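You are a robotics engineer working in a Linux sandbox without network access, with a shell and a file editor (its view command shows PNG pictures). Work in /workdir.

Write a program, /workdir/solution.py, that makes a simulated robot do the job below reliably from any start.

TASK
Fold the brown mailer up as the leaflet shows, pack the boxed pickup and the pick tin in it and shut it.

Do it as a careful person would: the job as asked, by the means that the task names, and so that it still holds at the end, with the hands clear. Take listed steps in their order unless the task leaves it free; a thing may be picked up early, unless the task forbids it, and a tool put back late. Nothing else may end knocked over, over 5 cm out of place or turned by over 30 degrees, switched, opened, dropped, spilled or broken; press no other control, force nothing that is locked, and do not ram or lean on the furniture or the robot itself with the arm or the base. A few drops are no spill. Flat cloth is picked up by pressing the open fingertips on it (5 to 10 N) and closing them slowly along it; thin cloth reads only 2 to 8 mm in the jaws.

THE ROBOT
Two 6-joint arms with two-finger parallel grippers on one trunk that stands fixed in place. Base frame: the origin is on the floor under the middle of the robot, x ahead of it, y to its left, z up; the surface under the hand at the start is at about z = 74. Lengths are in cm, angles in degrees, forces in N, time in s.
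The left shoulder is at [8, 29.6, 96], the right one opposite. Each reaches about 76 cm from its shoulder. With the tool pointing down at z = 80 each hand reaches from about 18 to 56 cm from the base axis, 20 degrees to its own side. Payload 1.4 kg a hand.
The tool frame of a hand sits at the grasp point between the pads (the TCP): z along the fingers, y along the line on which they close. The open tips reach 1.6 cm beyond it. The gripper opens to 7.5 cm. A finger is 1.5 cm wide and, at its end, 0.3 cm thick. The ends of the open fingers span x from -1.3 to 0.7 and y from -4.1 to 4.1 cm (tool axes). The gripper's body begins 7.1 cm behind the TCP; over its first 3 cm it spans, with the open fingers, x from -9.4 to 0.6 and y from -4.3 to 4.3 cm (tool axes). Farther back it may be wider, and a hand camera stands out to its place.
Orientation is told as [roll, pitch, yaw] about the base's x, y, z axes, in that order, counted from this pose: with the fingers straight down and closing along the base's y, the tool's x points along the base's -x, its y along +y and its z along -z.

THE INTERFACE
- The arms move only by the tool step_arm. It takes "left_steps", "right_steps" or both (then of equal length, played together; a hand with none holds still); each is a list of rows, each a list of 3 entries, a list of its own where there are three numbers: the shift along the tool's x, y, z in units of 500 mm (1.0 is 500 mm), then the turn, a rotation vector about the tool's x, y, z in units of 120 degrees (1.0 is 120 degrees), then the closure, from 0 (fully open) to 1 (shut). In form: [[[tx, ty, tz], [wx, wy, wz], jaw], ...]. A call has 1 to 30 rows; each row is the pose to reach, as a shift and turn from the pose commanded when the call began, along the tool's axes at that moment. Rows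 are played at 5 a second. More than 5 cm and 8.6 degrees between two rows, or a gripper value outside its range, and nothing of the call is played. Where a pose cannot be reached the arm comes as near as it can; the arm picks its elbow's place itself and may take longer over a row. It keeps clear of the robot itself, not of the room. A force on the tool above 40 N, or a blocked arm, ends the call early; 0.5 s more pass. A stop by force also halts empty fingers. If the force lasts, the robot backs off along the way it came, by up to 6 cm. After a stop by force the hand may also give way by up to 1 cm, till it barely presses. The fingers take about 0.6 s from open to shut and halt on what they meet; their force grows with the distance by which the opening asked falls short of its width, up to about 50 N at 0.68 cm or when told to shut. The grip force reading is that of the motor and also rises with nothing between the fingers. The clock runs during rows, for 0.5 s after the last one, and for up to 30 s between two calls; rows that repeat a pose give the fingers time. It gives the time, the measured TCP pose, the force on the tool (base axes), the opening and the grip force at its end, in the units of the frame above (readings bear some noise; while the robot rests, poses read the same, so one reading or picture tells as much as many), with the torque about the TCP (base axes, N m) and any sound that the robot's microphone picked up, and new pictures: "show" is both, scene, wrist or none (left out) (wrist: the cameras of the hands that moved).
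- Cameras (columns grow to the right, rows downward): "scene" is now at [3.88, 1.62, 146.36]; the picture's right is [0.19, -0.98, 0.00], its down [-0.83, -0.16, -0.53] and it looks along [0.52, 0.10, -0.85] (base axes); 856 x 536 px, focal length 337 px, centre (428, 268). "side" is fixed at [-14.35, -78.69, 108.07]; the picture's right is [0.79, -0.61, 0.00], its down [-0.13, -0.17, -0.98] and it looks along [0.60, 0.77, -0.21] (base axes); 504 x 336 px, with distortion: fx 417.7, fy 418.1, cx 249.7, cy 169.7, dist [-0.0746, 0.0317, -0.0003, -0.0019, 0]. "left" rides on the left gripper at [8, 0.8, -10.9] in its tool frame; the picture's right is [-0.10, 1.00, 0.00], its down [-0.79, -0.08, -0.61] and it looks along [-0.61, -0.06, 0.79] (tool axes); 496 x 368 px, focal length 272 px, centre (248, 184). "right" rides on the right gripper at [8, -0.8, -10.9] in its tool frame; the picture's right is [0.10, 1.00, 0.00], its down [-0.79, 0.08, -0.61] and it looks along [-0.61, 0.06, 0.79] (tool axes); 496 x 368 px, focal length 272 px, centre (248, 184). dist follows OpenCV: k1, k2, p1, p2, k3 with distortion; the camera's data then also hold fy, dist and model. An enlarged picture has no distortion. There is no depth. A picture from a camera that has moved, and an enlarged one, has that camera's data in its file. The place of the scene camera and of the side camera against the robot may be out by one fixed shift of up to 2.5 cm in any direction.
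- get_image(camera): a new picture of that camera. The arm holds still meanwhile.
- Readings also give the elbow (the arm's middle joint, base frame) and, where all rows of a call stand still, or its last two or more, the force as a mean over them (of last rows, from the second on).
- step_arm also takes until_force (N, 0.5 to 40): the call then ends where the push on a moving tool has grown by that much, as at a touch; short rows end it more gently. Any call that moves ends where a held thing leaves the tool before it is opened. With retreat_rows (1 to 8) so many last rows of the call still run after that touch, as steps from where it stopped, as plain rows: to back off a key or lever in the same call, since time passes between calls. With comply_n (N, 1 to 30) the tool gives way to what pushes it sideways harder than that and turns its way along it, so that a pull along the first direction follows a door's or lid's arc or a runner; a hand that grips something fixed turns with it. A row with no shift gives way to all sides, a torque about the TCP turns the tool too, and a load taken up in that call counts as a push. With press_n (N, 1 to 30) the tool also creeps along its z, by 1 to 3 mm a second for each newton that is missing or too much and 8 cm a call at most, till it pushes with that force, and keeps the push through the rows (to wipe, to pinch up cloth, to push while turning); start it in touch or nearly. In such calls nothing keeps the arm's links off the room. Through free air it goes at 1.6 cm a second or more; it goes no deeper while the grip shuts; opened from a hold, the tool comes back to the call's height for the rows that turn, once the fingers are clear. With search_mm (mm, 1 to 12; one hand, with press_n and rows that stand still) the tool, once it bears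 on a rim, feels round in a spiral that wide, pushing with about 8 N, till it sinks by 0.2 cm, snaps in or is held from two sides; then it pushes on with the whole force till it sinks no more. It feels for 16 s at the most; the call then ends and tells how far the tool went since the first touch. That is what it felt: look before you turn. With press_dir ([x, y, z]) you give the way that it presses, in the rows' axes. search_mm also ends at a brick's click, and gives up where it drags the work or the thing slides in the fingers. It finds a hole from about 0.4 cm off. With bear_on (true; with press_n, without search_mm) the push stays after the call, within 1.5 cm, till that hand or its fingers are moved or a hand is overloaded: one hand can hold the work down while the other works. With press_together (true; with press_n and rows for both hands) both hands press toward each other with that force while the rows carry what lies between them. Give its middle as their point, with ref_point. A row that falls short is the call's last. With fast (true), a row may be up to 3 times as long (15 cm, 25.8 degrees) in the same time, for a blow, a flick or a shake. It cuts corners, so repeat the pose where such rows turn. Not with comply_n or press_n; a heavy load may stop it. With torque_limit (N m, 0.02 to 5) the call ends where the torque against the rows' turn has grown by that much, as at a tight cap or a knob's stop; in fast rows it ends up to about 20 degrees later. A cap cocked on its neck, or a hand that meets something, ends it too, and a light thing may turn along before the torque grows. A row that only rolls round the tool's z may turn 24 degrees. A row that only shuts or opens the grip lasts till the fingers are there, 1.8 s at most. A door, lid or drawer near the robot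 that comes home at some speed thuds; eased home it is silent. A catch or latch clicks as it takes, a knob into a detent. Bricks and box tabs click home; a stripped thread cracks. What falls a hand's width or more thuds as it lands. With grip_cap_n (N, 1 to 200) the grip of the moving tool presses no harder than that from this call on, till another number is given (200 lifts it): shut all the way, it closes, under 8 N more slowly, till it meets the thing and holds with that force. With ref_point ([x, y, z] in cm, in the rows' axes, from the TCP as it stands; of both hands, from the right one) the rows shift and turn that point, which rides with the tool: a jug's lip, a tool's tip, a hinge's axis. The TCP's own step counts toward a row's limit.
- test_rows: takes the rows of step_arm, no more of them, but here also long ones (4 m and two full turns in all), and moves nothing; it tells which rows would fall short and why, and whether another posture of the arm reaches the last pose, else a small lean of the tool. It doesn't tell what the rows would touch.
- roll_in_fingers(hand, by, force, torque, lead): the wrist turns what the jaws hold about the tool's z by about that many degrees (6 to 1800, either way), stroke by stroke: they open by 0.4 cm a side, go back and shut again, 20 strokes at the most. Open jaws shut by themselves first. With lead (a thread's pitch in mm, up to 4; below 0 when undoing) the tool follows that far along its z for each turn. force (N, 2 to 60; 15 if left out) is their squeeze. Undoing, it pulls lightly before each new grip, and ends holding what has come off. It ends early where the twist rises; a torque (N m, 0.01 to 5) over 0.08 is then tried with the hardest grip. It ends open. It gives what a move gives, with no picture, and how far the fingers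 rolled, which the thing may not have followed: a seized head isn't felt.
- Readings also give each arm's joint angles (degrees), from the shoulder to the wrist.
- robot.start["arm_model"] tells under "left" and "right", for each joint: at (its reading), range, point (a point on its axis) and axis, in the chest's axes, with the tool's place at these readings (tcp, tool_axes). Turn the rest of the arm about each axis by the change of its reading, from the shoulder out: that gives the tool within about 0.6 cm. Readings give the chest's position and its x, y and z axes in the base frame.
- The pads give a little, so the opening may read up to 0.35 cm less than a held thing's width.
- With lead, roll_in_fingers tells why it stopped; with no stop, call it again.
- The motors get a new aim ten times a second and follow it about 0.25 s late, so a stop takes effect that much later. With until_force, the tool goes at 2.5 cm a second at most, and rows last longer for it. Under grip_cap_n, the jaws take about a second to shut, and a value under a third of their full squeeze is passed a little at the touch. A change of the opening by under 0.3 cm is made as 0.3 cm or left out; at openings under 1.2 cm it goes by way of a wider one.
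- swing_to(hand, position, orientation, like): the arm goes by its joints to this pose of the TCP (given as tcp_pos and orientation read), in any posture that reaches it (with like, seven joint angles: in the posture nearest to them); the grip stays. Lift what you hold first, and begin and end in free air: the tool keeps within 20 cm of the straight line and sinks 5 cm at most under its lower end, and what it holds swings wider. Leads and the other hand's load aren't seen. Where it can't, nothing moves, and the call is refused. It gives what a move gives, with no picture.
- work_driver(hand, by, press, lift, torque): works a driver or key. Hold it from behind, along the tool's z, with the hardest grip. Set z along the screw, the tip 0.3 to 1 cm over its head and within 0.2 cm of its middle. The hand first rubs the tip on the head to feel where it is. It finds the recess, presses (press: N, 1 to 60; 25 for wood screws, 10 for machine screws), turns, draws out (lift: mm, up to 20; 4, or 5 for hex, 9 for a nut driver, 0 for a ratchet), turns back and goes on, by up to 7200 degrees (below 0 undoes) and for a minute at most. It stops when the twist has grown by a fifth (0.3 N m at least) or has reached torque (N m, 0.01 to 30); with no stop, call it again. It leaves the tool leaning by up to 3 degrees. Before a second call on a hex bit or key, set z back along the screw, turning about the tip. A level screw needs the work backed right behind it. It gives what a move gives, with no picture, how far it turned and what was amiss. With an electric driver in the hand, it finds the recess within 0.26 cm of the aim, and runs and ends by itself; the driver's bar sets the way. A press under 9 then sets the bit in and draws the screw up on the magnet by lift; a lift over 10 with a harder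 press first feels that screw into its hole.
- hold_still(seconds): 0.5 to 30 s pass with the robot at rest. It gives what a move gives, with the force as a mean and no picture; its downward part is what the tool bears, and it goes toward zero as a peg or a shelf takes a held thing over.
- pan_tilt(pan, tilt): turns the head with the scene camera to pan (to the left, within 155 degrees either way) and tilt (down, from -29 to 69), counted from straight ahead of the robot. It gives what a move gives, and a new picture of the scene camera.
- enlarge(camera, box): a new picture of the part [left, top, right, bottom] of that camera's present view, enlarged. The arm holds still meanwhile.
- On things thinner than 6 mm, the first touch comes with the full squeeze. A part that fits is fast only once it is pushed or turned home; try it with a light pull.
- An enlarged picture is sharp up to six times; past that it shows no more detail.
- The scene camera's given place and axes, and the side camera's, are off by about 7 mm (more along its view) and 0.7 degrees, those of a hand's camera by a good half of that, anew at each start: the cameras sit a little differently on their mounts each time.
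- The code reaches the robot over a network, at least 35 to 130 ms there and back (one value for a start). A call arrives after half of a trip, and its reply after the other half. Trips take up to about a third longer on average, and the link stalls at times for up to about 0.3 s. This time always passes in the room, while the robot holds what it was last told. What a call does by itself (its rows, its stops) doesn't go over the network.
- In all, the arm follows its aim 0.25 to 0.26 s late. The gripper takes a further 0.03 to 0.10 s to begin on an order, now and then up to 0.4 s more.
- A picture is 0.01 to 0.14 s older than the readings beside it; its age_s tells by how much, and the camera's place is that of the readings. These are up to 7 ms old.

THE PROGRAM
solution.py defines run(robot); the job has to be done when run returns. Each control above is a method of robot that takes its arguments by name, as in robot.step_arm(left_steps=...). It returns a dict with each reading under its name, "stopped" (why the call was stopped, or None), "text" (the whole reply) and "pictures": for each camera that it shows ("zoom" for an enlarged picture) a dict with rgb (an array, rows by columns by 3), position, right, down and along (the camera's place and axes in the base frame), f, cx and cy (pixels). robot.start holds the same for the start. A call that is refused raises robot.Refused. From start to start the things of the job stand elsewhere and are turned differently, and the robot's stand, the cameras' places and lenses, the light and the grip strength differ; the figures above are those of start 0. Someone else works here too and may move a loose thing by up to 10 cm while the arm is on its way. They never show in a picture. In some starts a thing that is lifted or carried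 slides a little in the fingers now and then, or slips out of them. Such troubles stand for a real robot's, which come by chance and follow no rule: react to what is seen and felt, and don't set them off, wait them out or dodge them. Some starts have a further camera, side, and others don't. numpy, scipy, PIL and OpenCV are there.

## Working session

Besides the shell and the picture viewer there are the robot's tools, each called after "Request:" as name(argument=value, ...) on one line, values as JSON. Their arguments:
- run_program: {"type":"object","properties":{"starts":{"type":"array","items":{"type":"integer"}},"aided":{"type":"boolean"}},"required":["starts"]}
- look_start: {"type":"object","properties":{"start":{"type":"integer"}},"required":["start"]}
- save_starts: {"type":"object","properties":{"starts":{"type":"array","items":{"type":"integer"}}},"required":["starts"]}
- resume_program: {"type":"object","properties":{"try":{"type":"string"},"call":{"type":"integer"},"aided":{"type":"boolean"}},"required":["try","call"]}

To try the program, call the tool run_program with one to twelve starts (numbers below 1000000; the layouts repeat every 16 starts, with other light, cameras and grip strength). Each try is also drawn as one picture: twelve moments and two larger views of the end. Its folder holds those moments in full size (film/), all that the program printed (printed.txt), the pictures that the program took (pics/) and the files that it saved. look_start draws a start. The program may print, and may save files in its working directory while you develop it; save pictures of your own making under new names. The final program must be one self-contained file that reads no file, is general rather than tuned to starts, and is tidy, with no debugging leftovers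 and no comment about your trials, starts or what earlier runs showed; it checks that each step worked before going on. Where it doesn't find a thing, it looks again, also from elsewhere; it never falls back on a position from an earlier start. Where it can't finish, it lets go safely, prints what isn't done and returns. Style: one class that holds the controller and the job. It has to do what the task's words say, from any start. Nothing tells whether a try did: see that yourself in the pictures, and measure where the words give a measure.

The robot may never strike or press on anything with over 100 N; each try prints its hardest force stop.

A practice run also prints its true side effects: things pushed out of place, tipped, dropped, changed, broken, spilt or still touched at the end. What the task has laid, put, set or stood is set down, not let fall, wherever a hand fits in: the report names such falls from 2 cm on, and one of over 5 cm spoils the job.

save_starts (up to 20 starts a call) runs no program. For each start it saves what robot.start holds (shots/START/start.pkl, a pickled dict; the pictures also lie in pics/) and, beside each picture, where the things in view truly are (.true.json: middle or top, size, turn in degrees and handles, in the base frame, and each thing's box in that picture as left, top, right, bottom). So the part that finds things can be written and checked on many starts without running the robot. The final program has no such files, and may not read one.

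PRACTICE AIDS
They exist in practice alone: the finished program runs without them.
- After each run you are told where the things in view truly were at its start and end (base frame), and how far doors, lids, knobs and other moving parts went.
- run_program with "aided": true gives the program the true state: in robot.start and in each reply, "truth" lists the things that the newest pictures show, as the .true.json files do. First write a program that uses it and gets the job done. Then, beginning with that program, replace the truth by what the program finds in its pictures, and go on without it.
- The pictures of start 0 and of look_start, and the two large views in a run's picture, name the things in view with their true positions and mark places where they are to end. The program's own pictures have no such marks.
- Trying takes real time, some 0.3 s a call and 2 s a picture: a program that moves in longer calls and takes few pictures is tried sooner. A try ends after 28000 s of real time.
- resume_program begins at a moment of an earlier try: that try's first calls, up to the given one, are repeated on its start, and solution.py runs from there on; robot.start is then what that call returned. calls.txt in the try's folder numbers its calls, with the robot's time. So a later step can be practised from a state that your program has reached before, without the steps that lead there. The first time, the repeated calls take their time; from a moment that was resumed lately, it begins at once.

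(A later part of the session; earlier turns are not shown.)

```bash
cd /workdir; cat src/20_fit.py src/25_find.py src/27_look.py
```

```text
    # ------------------------------------------------------------------ seeing

    def view_of(self, picture, hand=None):
        """A picture with its camera as told; hand names the arm that carries the camera."""
        logs = np.log(cv2.GaussianBlur(picture['rgb'].astype(np.float32) + 6, (0, 0), 0.7))
        told = vec(*picture['position']), np.stack([picture[k] for k in ('right', 'down', 'along')], 1)
        view = {'rgb': picture['rgb'], 'logs': logs, 'f': picture['f'], 'centre': vec(picture['cx'], picture['cy']),
                'told': told, 'hand': hand, 'read': hand and self.read_pose(hand)}
        view['eye'], view['axes'] = self.camera_of(view, self.state)
        return view

    @staticmethod
    def camera_of(view, state):
        eye, axes = view['told']
        if view['hand'] is None:
            return eye + state[SCENE][:3], turn(state[SCENE][3:]) @ axes
        errors, (position, tool_axes) = state[ARM[view['hand']]], view['read']
        true_position, true_axes = true_pose(view['hand'], position, tool_axes, errors)
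        return (true_position + true_axes @ ((eye - position) @ tool_axes + errors[18:21]),
                true_axes @ turn(errors[21:24]) @ tool_axes.T @ axes)

    def wrist_view(self, hand):
        return self.view_of(self.call('get_image', camera=NAME[hand])['pictures'][NAME[hand]], hand)

    def scene_view(self, points=None):
        """The scene camera's picture, enlarged round points if there are any."""
        if points is None:
            self.scene = self.call('get_image', camera='scene')['pictures']['scene']
            return self.view_of(self.scene)
        pixels = project(self.view_of(self.scene), points)
        size = vec(*self.scene['rgb'].shape[1::-1])
        half = size / 2 * np.clip((np.ptp(pixels, axis=0) / size).max() * 1.15, 1 / 6, 1)
        middle = np.clip((pixels.min(0) + pixels.max(0)) / 2, half, size - half)
        box = [int(v) for v in np.r_[middle - half, middle + half]]
        return self.view_of(self.call('enlarge', camera='scene', box=box)['pictures']['zoom'])

    def corners(self):
        return np.vstack(self.outlines(self.state[BLANK]))

    @staticmethod
    def visible_edges(view, shape):
        """The edge points that a view should show: panel, point, pixel, outward normal in the picture,
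        and whether more card lies beyond them."""
        turns, shifts = shape[0][EDGE_OWNER], shape[1][EDGE_OWNER]
        points = np.einsum('nij,nj->ni', turns, EDGE_POINT) + shifts
        outward, faces = np.einsum('nij,nj->ni', turns, EDGE_NORMAL), turns[:, :, 2]
        distance = np.linalg.norm(points - view['eye'], axis=1)
        sight = unit(points - view['eye'])
        across = unit(np.cross(sight, np.cross(faces, outward)))
        across *= np.sign((across * outward).sum(1))[:, None]
        points = points + faces * np.sign((across * faces).sum(1))[:, None] * CARD / 2
        pixels = project(view, points)
        normals = unit(project(view, points + 0.01 * across) - pixels)
        along = unit(project(view, points + 0.01 * np.cross(faces, outward)) - pixels)
        normals = unit(normals - along * (normals * along).sum(1)[:, None])
        inside, _ = panel_hits(shape, view['eye'], points - 0.45 * across)
        beyond, reach = panel_hits(shape, view['eye'], points + 0.3 * across)
        behind = (reach - 1) * distance
        parallel = np.abs((shape[0][beyond, :, 2] * faces).sum(1)) > 0.9
        hidden = (beyond >= 0) & ((behind < -0.6) | (parallel & (behind < 1.0)))
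        size = view['rgb'].shape[1::-1]
        keep = ((inside == EDGE_OWNER) & ~hidden & ((pixels > 2) & (pixels < vec(*size) - 2)).all(1)
                & ((points - view['eye']) @ view['axes'][:, 2] > 3))
        return EDGE_OWNER[keep], points[keep], pixels[keep], normals[keep], beyond[keep] >= 0

    @staticmethod
    def edge_strength(view, pixels, normals, on_card, reach):
        """How much the picture looks like a card's edge at offsets along each normal."""
        offsets = np.arange(-reach - 4, reach + 4.1, 0.5)
        strip = sample(view['logs'], pixels[:, None] + offsets[None, :, None] * normals[:, None])
        blue, brown, light = strip[..., 2], strip[..., 0] - strip[..., 2], strip[..., 0]
        lit = (light[:, :-16] > 4.25) & (light[:, 16:] > 4.25)
        on_table = np.where(brown[:, :-16] - brown[:, 16:] > 0.22, blue[:, 10:-6] - blue[:, 6:-10], 0)
        shaded = np.where(np.minimum(brown[:, :-16], brown[:, 16:]) > 0.45, np.abs(light[:, 10:-6] - light[:, 6:-10]), 0)
        return offsets[8:-8], np.nan_to_num(np.where(on_card[:, None], shaded, on_table) * lit)

    def edge_equations(self, view, blank, reach):
        """For each edge point found: its miss in pixels, and the miss's derivatives by the camera's
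        shift and turn and by the blank's numbers. Also which points were to be seen and found."""
        shape = shape_of(blank)
        owners, points, pixels, normals, on_card = self.visible_edges(view, shape)
        if not len(owners):
            return np.zeros(0), np.zeros((0, 6 + len(blank))), on_card, on_card
        offsets, strength = self.edge_strength(view, pixels, normals, on_card, reach)
        best = (strength * np.exp(-0.5 * (offsets / reach) ** 2)).argmax(1)
        rows, peak = np.arange(len(best)), np.clip(best, 1, len(offsets) - 2)
        before, top, after = strength[rows, peak - 1], strength[rows, peak], strength[rows, peak + 1]
        found = (best == peak) & (top > np.where(on_card, 0.07, 0.1))
        miss = offsets[peak] + 0.25 * np.clip((before - after) / np.minimum(before - 2 * top + after, -1e-6), -2, 2)
        local = (points - view['eye']) @ view['axes']
        slope = np.c_[normals, -(normals * local[:, :2]).sum(1) / local[:, 2]] * view['f'] / local[:, 2:] @ view['axes'].T
        hinges = np.einsum('nij,nj->ni', shape[0], CREASE) + shape[1]
        axes = np.einsum('nij,nj->ni', shape[0], CREASE_AXIS)
        axes[0] = UP
        by_angle = (np.cross(points[:, None] - hinges, slope[:, None]) * axes).sum(2) * CARRIED_BY[owners]
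        by_camera = np.c_[-slope, -np.radians(np.cross(points - view['eye'], slope))]
        return miss[found], np.c_[by_camera, slope[:, :2], np.radians(by_angle)][found], on_card, found

    def fit(self, view, reaches=(12, 8, 5, 3, 3)):
        """Fit the blank's edges to a view and, if they match, update the whole estimate by it.
        Returns the share of the edges against the table that matched."""
        eye, axes = self.camera_of(view, self.state)
        blank = self.state[BLANK].copy()
        link = np.zeros((6 + len(blank), len(self.state)))
        link[6:, BLANK] = np.eye(len(blank))
        for i in range(len(self.state))[ARM.get(view['hand'], SCENE)]:
            nudged = self.camera_of(view, self.state + 0.01 * (np.arange(len(self.state)) == i))
            link[:6, i] = np.r_[nudged[0] - eye, turn_of(nudged[1] @ axes.T)] / 0.01
        play = np.r_[[0.12] * 3, [0.25] * 3] if view['hand'] else np.full(6, 0.02)
        prior = link @ self.doubt @ link.T + np.diag(np.r_[play, np.full(len(blank), 0.02)] ** 2)
        prior_weight, change = np.linalg.inv(prior), np.zeros(len(prior))
        for reach in reaches:
            view['eye'], view['axes'] = eye + change[:3], turn(change[3:6]) @ axes
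            miss, slopes, on_card, found = self.edge_equations(view, blank + change[6:], reach)
            noise = max(reach / 6, 0.6) * np.where(on_card[found], 2.5, 1)
            step = np.zeros_like(change)
            for _ in range(4):
                weights = 0.15 / (noise ** 2 + (miss - slopes @ step) ** 2)
                weight = prior_weight + slopes.T @ (weights[:, None] * slopes)
                step = np.linalg.solve(weight, slopes.T @ (weights * miss) - prior_weight @ change)
            change += step
        view['eye'], view['axes'] = eye + change[:3], turn(change[3:6]) @ axes
        matched = (~on_card[found] & (np.abs(miss - slopes @ step) < 1.5)).sum()
        share = matched / max((~on_card).sum(), 1)
        view['surprise'] = change @ prior_weight @ change
        if matched < 30 or share < 0.2 or view['surprise'] > 90:
            view['eye'], view['axes'] = eye, axes
            return 0.0
        gain = self.doubt @ link.T @ prior_weight
        self.state += gain @ change
        self.doubt -= gain @ (prior - np.linalg.inv(weight)) @ gain.T
        return share

    def loosen(self, entries, spreads):
        """Forget what was known of these entries of the estimate, beyond their values."""
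        self.doubt[entries, :] = self.doubt[:, entries] = 0
        self.doubt[entries, entries] = np.square(spreads)

    def fit_fingertips(self, view):
        """Learn a camera's mount from where its open fingertips lie in a view."""
        hand, entries = view['hand'], np.arange(len(self.state))[ARM[view['hand']]][18:]
        position, axes = view['read']
        eye, camera = (view['told'][0] - position) @ axes, axes.T @ view['told'][1]
        tips = vec([0.5, -self.width(hand) / 2 - 0.15, 1.63], [0.5, self.width(hand) / 2 + 0.15, 1.63])

        def expected(mount):
            return project(dict(view, eye=eye + mount[:3], axes=turn(mount[3:]) @ camera), tips).ravel()

        seen = []
        for u, v in expected(np.zeros(6)).reshape(2, 2).astype(int):
            patch = view['rgb'][v - 28:v + 28, u - 28:u + 28].max(2).astype(np.float32)
            patch = cv2.resize(patch, None, fx=4, fy=4, interpolation=cv2.INTER_CUBIC)
            dark, light = np.percentile(patch, [3, 70])
            labels = cv2.connectedComponents((patch < 0.6 * dark + 0.4 * light).astype(np.uint8))[1]
            rows, columns = np.where(labels == np.bincount(labels[-1][labels[-1] > 0], minlength=2).argmax())
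            if light < 100 or not len(rows) or rows.min() < 4 or np.ptp(columns[rows < rows.min() + 8]) > 32:
                return False
            seen += [(columns[rows < rows.min() + 8].mean() + 0.5) / 4 + u - 28, rows.min() / 4 + v - 28]
        miss = seen - expected(self.state[entries])
        link = np.zeros((4, len(self.state)))
        link[:, entries] = np.stack([expected(self.state[entries] + step) - expected(self.state[entries])
                                     for step in 0.01 * np.eye(6)], 1) / 0.01
        weight = np.linalg.inv(link @ self.doubt @ link.T + 0.7 ** 2 * np.eye(4))
        if miss @ weight @ miss > 25:
            return False
        gain = self.doubt @ link.T @ weight
        self.state += gain @ miss
        self.doubt -= gain @ link @ self.doubt
        return True

    # ------------------------------------------------------------------ finding

    @staticmethod
    def colours(view):
        """Masks of a view by colour, which is counted from the table's: table, card and each hand's item."""
        near = sample(view['logs'], project(view, MAP[50:130:2, 50:250:2])).reshape(-1, 3)
        near = near[np.isfinite(near[:, 2])] if np.isfinite(near[:, 2]).sum() > 20 else view['logs'].reshape(-1, 3)
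        low, high = np.percentile(near[:, 2], [70, 90])
        red, green, blue = np.moveaxis(view['logs'] - np.median(near[(near[:, 2] >= low) & (near[:, 2] <= high)], 0), 2, 0)
        return {'table': (np.abs(red - blue) < 0.16) & (green > -0.6),
                'card': (red - blue > np.interp(green, (-2.4, -1.4, -0.7), (1.2, 0.55, 0.22))) & (red - green < 0.3 + 0.3 * (red - blue)),
                'black': (green < -1.6) & (red - green < 0.05),
                RIGHT: red - green > np.interp(red - blue, (0.25, 0.5, 0.9, 3), (0.25, 0.38, 0.67, 1.4)),
                LEFT: (red - green < -0.2) & (green < -0.4)}

    @staticmethod
    def on_map(view, mask):
        return np.nan_to_num(sample(mask.astype(np.float32), project(view, MAP)))

    @staticmethod
    def outlines(blank):
        return [outline @ axes.T + shift for outline, axes, shift in zip(OUTLINE, *shape_of(blank))]

    def silhouette(self, view, blank):
        """The cells of the map that the mailer hides from a camera."""
        return filled([cells_of(unproject(view, project(view, points), 0)) for points in self.outlines(blank)])

    def find_mailer(self, view, twists, reach):
        """The place, within reach of the present one, where the mailer's silhouette suits a view
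        best, and how well (1 at the most)."""
        colours = self.colours(view)
        seen = self.on_map(view, colours['card']) - self.on_map(view, colours['table'])
        margin, best = int(reach / CELL), (-np.inf, None)
        seen = np.pad(seen, margin)
        for twist in twists:
            blank = self.state[BLANK].copy()
            blank[2] += twist
            away = distance_to(self.silhouette(view, blank))
            inside, around = (away < 0) & (away > -4), (away > 0) & (away < 3)
            scores = cv2.matchTemplate(seen, (inside / inside.sum() - around / around.sum()).astype(np.float32) / 2, cv2.TM_CCORR)
            shift = (vec(*np.unravel_index(scores.argmax(), scores.shape)) - margin) * CELL
            if scores.max() > best[0]:
                best = scores.max(), vec(*blank[:2] + shift, wrap(blank[2]))
        return best[1], best[0]

    def map_table(self, view):
        """Learn how far each cell lies inside the table's edge and from the leaflet, which is known by its drawings."""
        colours = self.colours(view)
        arms = np.zeros(view['rgb'].shape[:2], np.uint8)
        for hand in NAME:
            position, axes = self.read_pose(hand)
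            elbow = vec(*self.reading[NAME[hand] + '_elbow'])
            for point in (*np.linspace(shoulder(hand), elbow, 8), *np.linspace(elbow, position - axes @ WRIST_TO_TCP, 8)):
                depth = max((point - view['eye']) @ view['axes'][:, 2], 10)
                cv2.circle(arms, project(view, point).astype(int).tolist(), int(8 * view['f'] / depth), 1, -1)
        bare = distance_to(self.on_map(view, colours['table'] & (arms == 0)) > 0.5) < -0.6
        table = filled([np.vstack([part for part in patches(bare) if len(part) * CELL ** 2 > 150])])
        self.support = 0.6 - distance_to(table)
        elsewhere = (self.support > 3) & (distance_to(self.silhouette(view, self.state[BLANK])) > 2)
        brown = patches((self.on_map(view, colours['card']) > 0.5) & elsewhere)
        from_drawings = distance_to(filled([part for part in brown if len(part) * CELL ** 2 > 15]))
        ink = cv2.morphologyEx(view['logs'][..., 1], cv2.MORPH_BLACKHAT, np.ones((5, 5))) > 0.09
        leaflet = (from_drawings < 1.6) | (self.on_map(view, ink) > 0.5) & elsewhere & (from_drawings < 8)
        self.clearing = distance_to(distance_to(leaflet) < 8) + 6

    @staticmethod
    def item_corners(item, place):
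        """The points that bound an item's coloured part when it lies at place = (x, y, yaw, height)."""
        if item.length:
            points = [(x * item.length / 2, y * item.width / 2, z) for x in (1, -1) for y in (1, -1) for z in (0, item.height)]
        else:
            points = [(0.46 * item.width * cos(a), 0.46 * item.width * sin(a), item.height) for a in range(0, 360, 15)]
        return points @ turn([0, 0, place[2]]).T + (place[0], place[1], TABLE + place[3])

    def find_item(self, hand, view):
        """Where a hand's item lies in a view, as (x, y, yaw, height); None if it isn't seen whole.
        From near by, its size in the picture tells how far the hand's height is off."""
        item, colours = ITEM[hand], self.colours(view)
        mask = cv2.morphologyEx((colours[hand] | colours['black'] & (hand == LEFT)).astype(np.uint8), cv2.MORPH_CLOSE, np.ones((5, 5)))
        directions = np.stack([cos(np.arange(0, 360, 10)), sin(np.arange(0, 360, 10))])
        for pixels in [part for part in patches(mask) if colours[hand][tuple(part.astype(int).T[::-1])].mean() > 0.3][:3]:
            middle = unproject(view, pixels.mean(0), 0.7 * item.height)
            scale = np.linalg.norm(middle - view['eye']) / view['f']

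            def misses(place):
                expected = project(view, self.item_corners(item, place))
                beyond = ((expected @ directions).max(0) - (pixels @ directions).max(0) - 0.5) * scale
                if scale < 0.11:
                    return np.r_[beyond - item.rim, 0.02 * place[3]]
                return np.r_[beyond - np.clip(np.median(beyond), -0.1, 2 * scale), 10 * place[3]]

            best = min((least_squares(misses, (*middle[:2], yaw, 0), x_scale=(1, 1, 10, 1), loss='soft_l1', f_scale=0.1)
                        for yaw in (0, 60, 120)), key=lambda result: result.cost)
            if np.abs(best.fun).mean() < 0.4 and abs(best.x[3]) < 3.5:
                return best.x
        return None

    def expect(self, angles, spread=8):
        """Take these creases to have come to these angles, more or less."""
        entries = [BLANK.start + 2 + INDEX[panel] for panel in angles]
        self.state[entries] = list(angles.values())
        self.loosen(entries, [spread] * len(entries))
        self.unsure |= set(angles)

    def mailer_view(self):
        corners = self.corners()
        return self.scene_view(np.vstack([corners - (4, 4, 0), corners + (4, 4, 0)]))

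    def glance(self):
        """Check in mid step that the mailer lies where it lay, and note how it has crept."""
        view = self.mailer_view()
        if self.find_mailer(view, range(-30, 31, 5), 12)[1] > self.find_mailer(view, (-3, 0, 3), 2)[1] + 0.06:
            raise Upset('the mailer has moved')
        self.loosen(PLACE, (0.5, 0.5, 1.5))
        self.fit(view)

    def follow_mailer(self):
        """Find the mailer's place anew, farther afield if it isn't about where it was; returns the view that showed it."""
        view = self.mailer_view()
        place, score = self.find_mailer(view, range(-30, 31, 3), 14)
        if score < 0.45 or np.linalg.norm((place - self.state[PLACE])[:2]) > 4:
            self.state[PLACE], _ = self.find_mailer(self.scene_view(), range(0, 360, 5), 20)
            view = self.mailer_view()
            place, _ = self.find_mailer(view, range(-9, 10, 3), 4)
        self.state[PLACE] = place
        self.loosen(PLACE, (0.7, 0.7, 2))
        return view

    def raised(self, hand, panel, angle):
        """How far a flap that a hand has just pried stays up."""
        self.expect({panel: angle})
        self.find_angles([self.wrist_view(hand), self.mailer_view()], [panel])
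        return self.angle(panel)

    def study(self, view):
        """Add to a view what likeness() needs: at half size, the area that each pixel counts for the
        card (or against it, where the table shows); and the picture's slopes."""
        colours = self.colours(view)
        pixels = np.stack(np.mgrid[1:view['rgb'].shape[0]:2, 1:view['rgb'].shape[1]:2][::-1], -1)
        cells = cells_of(unproject(view, pixels, 0))
        plain = np.nan_to_num(np.minimum(sample(self.support, cells), sample(self.clearing, cells))) > 0
        area = (2 * np.linalg.norm(self.frame()[0] - view['eye']) / view['f']) ** 2
        view['card'] = area * (1.0 * (colours['card'][1::2, 1::2] & plain) - colours['table'][1::2, 1::2])
        slopes = [cv2.Sobel(view['logs'][..., c], cv2.CV_32F, 1 - along, along) / 8 for c in (0, 2) for along in (0, 1)]
        known = cv2.blur((colours['card'] | colours['table']).astype(np.float32), (9, 9)) > 0.6
        view['slopes'] = np.where(known[..., None], np.stack(slopes, -1), np.nan).astype(np.float32)
        return view

    def likeness(self, views, blank):
        """How well a shape of the mailer explains the views, by its silhouette and its edges."""
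        total, shape, outlines = 0.0, shape_of(blank), self.outlines(blank)
        offsets = np.arange(-3, 3.1)
        for view in views:
            total += view['card'][filled([project(view, points) / 2 for points in outlines], view['card'].shape)].sum()
            _, _, pixels, normals, _ = self.visible_edges(view, shape)
            if len(pixels):
                slopes = sample(view['slopes'], pixels[:, None] + offsets[:, None] * normals[:, None]).reshape(len(pixels), -1, 2, 2)
                across = np.linalg.norm((slopes * normals[:, None, None]).sum(3), axis=2)
                total += 0.6 * np.nansum((np.minimum(across / 0.06, 1) * (1 - (offsets / 5) ** 2)).max(1) - 0.4)
        return total

    def find_angles(self, views, panels):
        """Try angles for these panels, and places for the whole; keep the likeliest and fit them closely."""
        views = [self.study(view) for view in views]
        blank, expected = self.state[BLANK].copy(), self.state[BLANK].copy()
        loose = sorted(2 + INDEX[panel] for panel in panels)

        def improve(entries, options):
            trials = np.tile(blank, (len(options) + 1, 1))
            trials[1:, entries] = options
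            blank[:] = max(trials, key=lambda trial: self.likeness(views, trial) - np.sqrt(np.abs(trial - expected)[3:] + 4).sum())

        for side in NAME:
            entries = [2 + INDEX[part, side] for part in ('outer', 'top', 'inner')]
            if entries[0] in loose:
                improve(entries, [(outer, fold / 3, fold * 2 / 3) for outer in range(0, 91, 15) for fold in range(0, 160, 20)])
        for panel in sorted(panels, key=INDEX.get):
            improve([2 + INDEX[panel]], np.arange(-48 if panel in EARS else -6, 115, 6)[:, None])
        for step in (3, 1.5):
            for i in (0, 1, 2, *loose):
                improve([i], blank[i] + vec(-2, -1, 1, 2)[:, None] * step * (0.1, 0.1, 0.3, 1)[min(i, 3)])
        self.state[BLANK] = blank
        self.loosen(BLANK.start + np.array(loose, int), [3] * len(loose))
        for view in views:
            self.fit(view)

    def look(self):
        """Park the hands and measure the mailer's place and all its creases."""
        self.park()
        view = self.follow_mailer()
        if self.angle('back') > 5:
            self.unsure |= {'front', 'back', 'lid'}
        self.unsure -= {(part, hand) for part in ('outer', 'top', 'inner') for hand in self.locked}
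        self.find_angles([view, *(self.wrist_view(hand) for hand in NAME)], self.unsure)
        self.unsure = set()
```

```bash
cd /workdir; cat src/30_setup.py src/50_pack.py src/70_job.py src/90_run.py
```

```text
    # ------------------------------------------------------------------ getting ready

    def move_away(self, goals):
        """Raise the hands, then take them to these waypoints."""
        paths = {}
        for hand, goal in goals.items():
            position, axes = true_pose(hand, *self.read_pose(hand), self.state[ARM[hand]])
            tip = position + axes @ TIP
            paths[hand] = [Way(vec(tip[0], tip[1], max(tip[2], TABLE + 13)), axes, self.gap[hand], 4.5), goal]
        try:
            self.move(paths, grip_cap_n=200)
        except Upset:
            self.move({hand: [goal] for hand, goal in goals.items()})
        for hand in goals:
            (position, axes), (wanted, wanted_axes) = self.read_pose(hand), self.command[hand]
            if np.linalg.norm(position - wanted) > 0.7 or np.linalg.norm(turn_of(axes @ wanted_axes.T)) > 2.5:
                self.command[hand] = position, axes

    def stand_back(self):
        """Take the hands out of the scene camera's view of the table."""
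        self.move_away({hand: Way(vec(32, -46 * hand, TABLE + 28), SQUARE @ grip(hand, 70, 30, 0), OPEN, 4.5) for hand in NAME})

    def park(self, *hands):
        """Take the hands to the mailer's sides, where their cameras see it."""
        origin = self.frame()[0]
        self.move_away({hand: Way(vec(np.clip(origin[0] - 3, 30, 40), origin[1] - 27 * hand, TABLE + 15),
                                  SQUARE @ grip(hand, 168, 10, 0), OPEN, 4.5) for hand in hands or NAME})

    def survey(self):
        """Find the flat blank, the table's edges and what stands on the table."""
        self.stand_back()
        for pan in (0, 30, -30):
            self.scene = self.call('pan_tilt', pan=pan, tilt=62)['pictures']['scene']
            view = self.view_of(self.scene)
            self.state[BLANK][:3] = 38, 0, 0
            self.state[BLANK][:3], score = self.find_mailer(view, range(0, 360, 5), 36)
            self.loosen(PLACE, (5, 5, 10))
            if score > 0.35 and self.fit(self.scene_view(self.corners()), WIDE):
                self.map_table(self.view_of(self.scene))
                return
        raise Unfinished('the mailer was not found')

    def calibrate(self):
        """Look at the flat blank from many poses, to learn how the hands are off."""
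        middle = vec(*np.clip(self.state[BLANK][:2], (34, -7), (40, 7)), TABLE)
        for (ahead, aside, height), *orientation in SIGHTS:
            self.move({hand: [Way(middle + (ahead, -aside * hand, height), SQUARE @ grip(hand, *orientation), OPEN, 4.5)]
                       for hand in NAME})
            for hand in NAME:
                view = self.wrist_view(hand)
                self.fit_fingertips(view)
                self.fit(view, WIDE)

    def drawback(self, site, hand, place):
        """How badly a place of the mailer suits a step of this hand."""
        def lack(field, need, points):
            spots = vec(*place[:2], 0) + np.pad(points, ((0, 0), (0, 1))) * (hand, 1, 1) @ SQUARE.T
            return max(0, need - np.nan_to_num(sample(field, cells_of(spots)[None]), nan=-9).min())

        awkward = abs(place[0] - site.ahead[1]) + 0.2 * abs(place[1]) + 3 * max(0, -4 - hand * place[1])
        return 10 * (lack(self.support, 1.6, site.borne) + lack(self.clearing, 0, site.clear)) + awkward

    def place_for(self, site, hand):
        places = [vec(x, y, -90) for x in np.arange(site.ahead[0], site.ahead[2] + 0.1, 0.5) for y in range(-12, 13, 2)]
        return min(places, key=lambda place: self.drawback(site, hand, place))

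    def choose_lead(self):
        """The hand that has the better room to raise the back wall."""
        return min(NAME, key=lambda hand: sum(self.drawback(site, hand, self.place_for(site, hand))
                                              for site in (FOR_LID, FOR_BACK)))

    def bring_to(self, goal):
        """Slide the mailer until it lies at goal = (x, y, yaw), if it isn't about there."""
        def arrived():
            miss = goal - self.state[PLACE]
            return abs(miss[0]) < 1.4 and abs(miss[1]) < 2.2 and abs(wrap(miss[2])) < 4.5

        self.achieve('the mailer is not in reach', arrived, self.slide_box if self.angle('front') > FRONT_UP else self.slide_blank, goal, tries=10)

    def slide_box(self, goal):
        """Take the standing front wall between the fingers and slide the mailer by it."""
        hand, start = self.nearer_hand(), self.state[PLACE]
        self.take_front_wall(hand)
        for share in np.linspace(0.25, 1, 4):
            self.state[PLACE] = start + share * np.r_[(goal - start)[:2], wrap(goal[2] - start[2])]
            self.go(hand, self.by_front_wall(hand, 4.8, 0, 1))
        self.leave_front_wall(hand)

    def stroke(self, goal):
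        """Where one stroke toward goal leaves the blank, and the fingertips' tracks and axes for it.
        The farther apart they press, the better the blank turns; but the table has to bear them."""
        origin, frame = self.frame()
        yaw = self.state[BLANK][2]
        wanted = wrap(goal[2] - yaw)
        sense = 1 if wanted > 0 else -1
        askew = (sense * (yaw + 90) + 62) % 90 - 62
        twist = sense * min(abs(wanted), 52 - askew)
        middles = origin + frame @ MIDDLE, vec(*goal[:2], TABLE) + turn([0, 0, goal[2]]) @ MIDDLE
        across = np.round(frame.T @ turn([0, 0, sense * askew]) @ (0, 1, 0))
        shares = np.linspace(0, 1, int(max(np.linalg.norm(middles[1] - middles[0]), abs(twist) / 4) / 2) + 3)
        for spread in (15, 13, 11, 8):
            tracks = {hand: [self.on_card(hand, middles[0] + (middles[1] - middles[0]) * share - turn([0, 0, yaw + twist * share])
                                          @ (hand * spread * across + abs(across[0]) * MIDDLE)) for share in shares] for hand in NAME}
            if all(room(hand, [way.point], way.axes) > 8 and sample(self.support, cells_of([[way.point]])) > 1
                   for hand, track in tracks.items() for way in track):
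                break
        return np.r_[(middles[1] - turn([0, 0, yaw + twist]) @ MIDDLE)[:2], wrap(yaw + twist)], tracks

    @staticmethod
    def on_card(hand, spot):
        """A waypoint with the shut fingers pressed on flat card, leaning clear of the other hand."""
        axes = SQUARE @ grip(hand, 180, 39, np.interp(spot[0], (26, 32, 54), (18, 0, -25)))
        return Way(spot + UP * (CARD + clearance(axes, 0) - 0.25), axes, 0, 1.3, -7 * UP)

    def slide_blank(self, goal):
        """One stroke toward goal = (x, y, yaw), with a fingertip of each hand pressed evenly on the card."""
        def drag(ways):
            for hand in NAME:
                excess = self.reading[NAME[hand] + '_wrist_force'][2] - 12
                lifts[hand] = np.clip(lifts[hand] + np.clip(excess / 50, -0.1, 0.4), -0.3, 0.8)
            self.move({hand: [way._replace(point=way.point + lifts[hand] * UP)] for hand, way in ways.items()})

        stop, tracks = self.stroke(goal)
        lifts = dict.fromkeys(NAME, 0.0)
        self.move({hand: [track[0]._replace(point=track[0].point + UP * height, speed=speed, force=-force * UP)
                          for height, speed, force in ((10, 4.5, 0), (1.5, 3, 0), (0, 0.7, 0), (0, 0.7, 7))] for hand, track in tracks.items()})
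        self.glance()
        for i in range(1, len(tracks[RIGHT])):
            ways = {hand: track[i]._replace(force=track[i].force + 4 * unit(track[i].point - track[i - 1].point)) for hand, track in tracks.items()}
            self.state[PLACE] += np.r_[(stop - self.state[PLACE])[:2], wrap(stop[2] - self.state[PLACE][2])] / (len(tracks[RIGHT]) - i)
            drag(ways)
        for _ in range(3):
            self.fit(self.follow_mailer())
            miss = np.r_[(stop - self.state[PLACE])[:2], wrap(stop[2] - self.state[PLACE][2])]
            if (np.abs(miss) < (0.6, 0.6, 1.5)).all() or abs(miss[2]) > 15 or abs(wrap(stop[2] - goal[2])) > 1:
                break
            for hand, way in ways.items():
                more = vec(*miss[:2], 0) + np.cross(UP * np.radians(miss[2]), way.point - self.frame()[0])
                ways[hand] = way._replace(point=way.point + np.clip(0.8 * more, -2, 2), speed=1)
            drag(ways)
        self.move({hand: self.lift_off(hand, 10) for hand in NAME})

    # ------------------------------------------------------------------ packing

    def locate(self, hand):
        """Where a hand's item lies: by the scene camera, or else by the cameras of the hands."""
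        self.stand_back()
        place = self.find_item(hand, self.scene_view())
        for spot in ((30, 40), (45, 35), (30, 15), (42, 5)):
            if place is None:
                self.go(hand, Way(vec(spot[0], -spot[1] * hand, TABLE + 26), SQUARE @ grip(hand, 90, 20, 0), OPEN, 4.5))
                place = self.find_item(hand, self.wrist_view(hand))
        if place is None:
            raise Unfinished(f'the {ITEM[hand].name} was not found')
        return place

    def on_item(self, hand, place):
        """The waypoint at which the open fingers stand round an item."""
        item = ITEM[hand]
        middle = vec(*place[:2], TABLE + place[3] + item.grip_height)
        radial = atan2(*(middle - shoulder(hand))[1::-1])
        headings = place[2] + vec(0, 180) if item.length else radial + vec(0, 40, -40, 80, -80)
        options = [tool(fin, back) for back in (33, 20, 45) for fin in sorted(headings, key=lambda fin: abs(wrap(fin - radial)))]
        axes = easiest(hand, [middle, middle + 8 * UP], options)
        return Way(middle + item.nearer * unit(axes[:, 0] * (1, 1, 0)), axes, OPEN, 1.5)

    def look_closely(self, hand, place):
        """An item's place as seen from just above it; from other sides too, if glare hides it."""
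        way = self.on_item(hand, place)
        for swing, distance in ((0, 8), (25, 9), (-25, 9), (0, 15)):
            axes = turn(swing * UP) @ way.axes
            self.go(hand, Way(way.point + UP - distance * axes[:, 2], axes, OPEN, 4.5))
            seen = self.find_item(hand, self.wrist_view(hand))
            if seen is not None:
                return seen
        raise Upset('the item is gone')

    def pick_up(self, hand, place):
        """Take an item, with a look from just above it; returns the waypoint of the grip."""
        for _ in range(4):
            place, before = self.look_closely(hand, place), place
            if np.linalg.norm(place[:2] - before[:2]) < 2.5:
                break
        way = self.on_item(hand, place)
        self.go(hand, way._replace(point=way.point + UP - 4 * way.axes[:, 2], speed=3), way)
        self.go(hand, *[way._replace(gap=0)] * 3, grip_cap_n=15)
        if abs(self.width(hand) - ITEM[hand].width + 0.1) > 0.5:
            raise Upset('the grip missed')
        self.carrying = True
        return way._replace(gap=0)

    def set_down(self, hand, way):
        self.go(hand, way._replace(point=way.point + 1.7 * UP, speed=1.5), way._replace(speed=0.5))
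        self.carrying = False
        way = way._replace(gap=self.width(hand) + 0.8)
        self.go(hand, way, way, way, way._replace(point=way.point + 3.5 * UP, speed=1.5))

    def leeway(self, hand):
        """For each cell of the map, how far an item there keeps from the room that the folding needs."""
        places = [stage[-1] for stage in self.stages()]
        work = [vec(*place[:2], 0) + SQUARE @ (x, y, 0) for place in places for x in (-33, 33) for y in (-20, 32)]
        return distance_to(filled([cells_of(np.vstack([work, self.corners()]))])) - ITEM[hand].length / 2 - 3

    def clear_table(self):
        for hand in NAME:
            self.achieve(f'the {ITEM[hand].name} is in the way',
                         lambda: sample(self.leeway(hand), cells_of(self.locate(hand)[:2])[None, None]) > 0, self.set_aside, hand)

    def set_aside(self, hand):
        reach = np.linalg.norm((MAP - shoulder(hand))[..., :2], axis=2)
        lacks = 2 - self.leeway(hand), 6 - self.support, 9 - self.clearing, reach - 50, 32 - MAP[..., 0]
        costs = np.linalg.norm(MAP[..., :2] - (42, -40 * hand), axis=2) + 10 * np.maximum(lacks, 0).sum(0)
        spot = MAP.reshape(-1, 3)[costs.argmin()]
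        held = self.pick_up(hand, self.locate(hand))
        aside = held._replace(point=spot + ITEM[hand].grip_height * UP, axes=tool(-20 * hand, atan2(-held.axes[2, 0], -held.axes[2, 2])))
        self.go(hand, held._replace(point=held.point + CARRY * UP), aside._replace(point=aside.point + CARRY * UP, speed=2))
        self.set_down(hand, aside)

    def packed(self, hand):
        origin, frame = self.frame()
        inside = [origin + frame @ (x, y, ITEM[hand].height) for x in (-7.5, 7.5) for y in (-4.5, 4.5)]
        for camera in (None, -hand):
            view = self.wrist_view(camera) if camera else self.mailer_view()
            window = filled([project(view, inside)], view['rgb'].shape[:2])
            if window.any() and self.colours(view)[hand][window].mean() > 0.025:
                return True
        return False

    def pack(self, hand):
        """Carry an item low to the mailer's side, lift it in there, clear of the lid, and set it down."""
        item = ITEM[hand]
        held = self.pick_up(hand, self.locate(hand))
        axes, (x, y), height = grip(hand, 90, atan2(-held.axes[2, 0], -held.axes[2, 2]), 0), item.berth, item.grip_height + CARD
        self.go(hand, held._replace(point=held.point + CARRY * UP), self.at((20 * hand, -2, height + CARRY), axes, 0, 2),
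                self.at((20 * hand, -2, height + 8.7), axes))
        self.glance()
        self.go(hand, self.at((x, -2, height + 8.7), axes), self.at((x, y, height + 8.2), axes))
        self.set_down(hand, self.at((x, y, height), axes))
        self.go(hand, self.at((x, y - 2, 12), axes, self.gap[hand], 2))

    # ------------------------------------------------------------------ the job

    def withdraw(self):
        """Let go of whatever the hands hold and draw them back along their fingers."""
        self.carrying = False
        for hand in NAME:
            position, axes = true_pose(hand, *self.read_pose(hand), self.state[ARM[hand]])
            here = Way(position + axes @ TIP, axes, min(OPEN, self.width(hand) + 1.5) if self.width(hand) > 0.15 else 0, 1.5)
            try:
                self.go(hand, here, here, here._replace(point=here.point - 7 * axes[:, 2] + UP))
            except Upset:
                pass

    def achieve(self, trouble, done, step, argument, place=None, tries=4):
        """Do a step, with the mailer at its place, and look, until it is done."""
        for _ in range(tries):
            if done():
                return
            if place is not None:
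                self.bring_to(place)
            try:
                step(argument)
            except Upset:
                self.withdraw()
            self.look()
        if not done():
            raise Unfinished(trouble)

    def prepare(self):
        self.survey()
        self.calibrate()
        self.lead = self.choose_lead()
        self.clear_table()
        self.bring_to(self.place_for(FOR_LID, self.lead))
        self.calibrate()
        self.clear_table()
        self.look()

    def nearer_hand(self):
        return LEFT if self.frame()[0][1] > 2 else RIGHT

    def stages(self):
        """What may be left undone, the test of it, the step for it, its hand and the mailer's place."""
        def stage(trouble, done, step, hand, site):
            return trouble, done, step, hand, self.place_for(site, hand)

        lead, angle = self.lead, self.angle
        yield stage('the back wall is not up', lambda: angle('back') > 65, self.raise_back, lead, FOR_LID)
        yield stage('the back wall is not creased', lambda: angle('back') > 86, self.crease_back, lead, FOR_BACK)
        yield stage('the back wall is not upright', lambda: angle(('wing', lead)) < 6 and angle('back') + angle('lid') < 95,
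                    self.straighten_wing, lead, FOR_BACK)
        yield stage('the front wall is not up', lambda: angle('front') > FRONT_UP, self.raise_front, lead, FOR_BOX)
        for hand in NAME:
            yield stage('a front ear is in the way', lambda: angle(('front ear', hand)) < -5, self.splay_ear, hand, FOR_BOX)
        yield stage('the front wall is not creased', lambda: self.creased and angle('front') > 78, self.raise_front, lead, FOR_BOX)
        for hand in (lead, -lead):
            yield stage(f'the {NAME[hand]} ears are not in', lambda: all(angle(ear) > EAR_IN for ear in EARS if ear[1] == hand),
                        self.fold_ears, hand, FOR_EARS)
        for hand in (lead, -lead):
            yield stage(f'the {NAME[hand]} side is not locked', lambda: hand in self.locked, self.fold_side, hand, FOR_SIDE)
        for hand in NAME:
            yield stage(f'the {ITEM[hand].name} is not packed', lambda: self.packed(hand), self.pack, hand, FOR_BOX)
        yield stage('the tuck flap is not folded', lambda: angle('tuck') > 60, self.fold_tuck, RIGHT, FOR_BOX)
        for hand in NAME:
            yield stage(f'the {NAME[hand]} wing is not folded', lambda: angle(('wing', hand)) > 86, self.fold_wing, hand, FOR_BOX)
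        yield stage('the lid is not shut', lambda: angle('lid') > 84, self.shut_lid, RIGHT, FOR_BOX)


def run(robot):
    job = MailerJob(robot)
    try:
        job.prepare()
        for stage in job.stages():
            job.achieve(*stage)
    except (Unfinished, Upset) as trouble:
        job.withdraw()
        print('Not done:', trouble)
```

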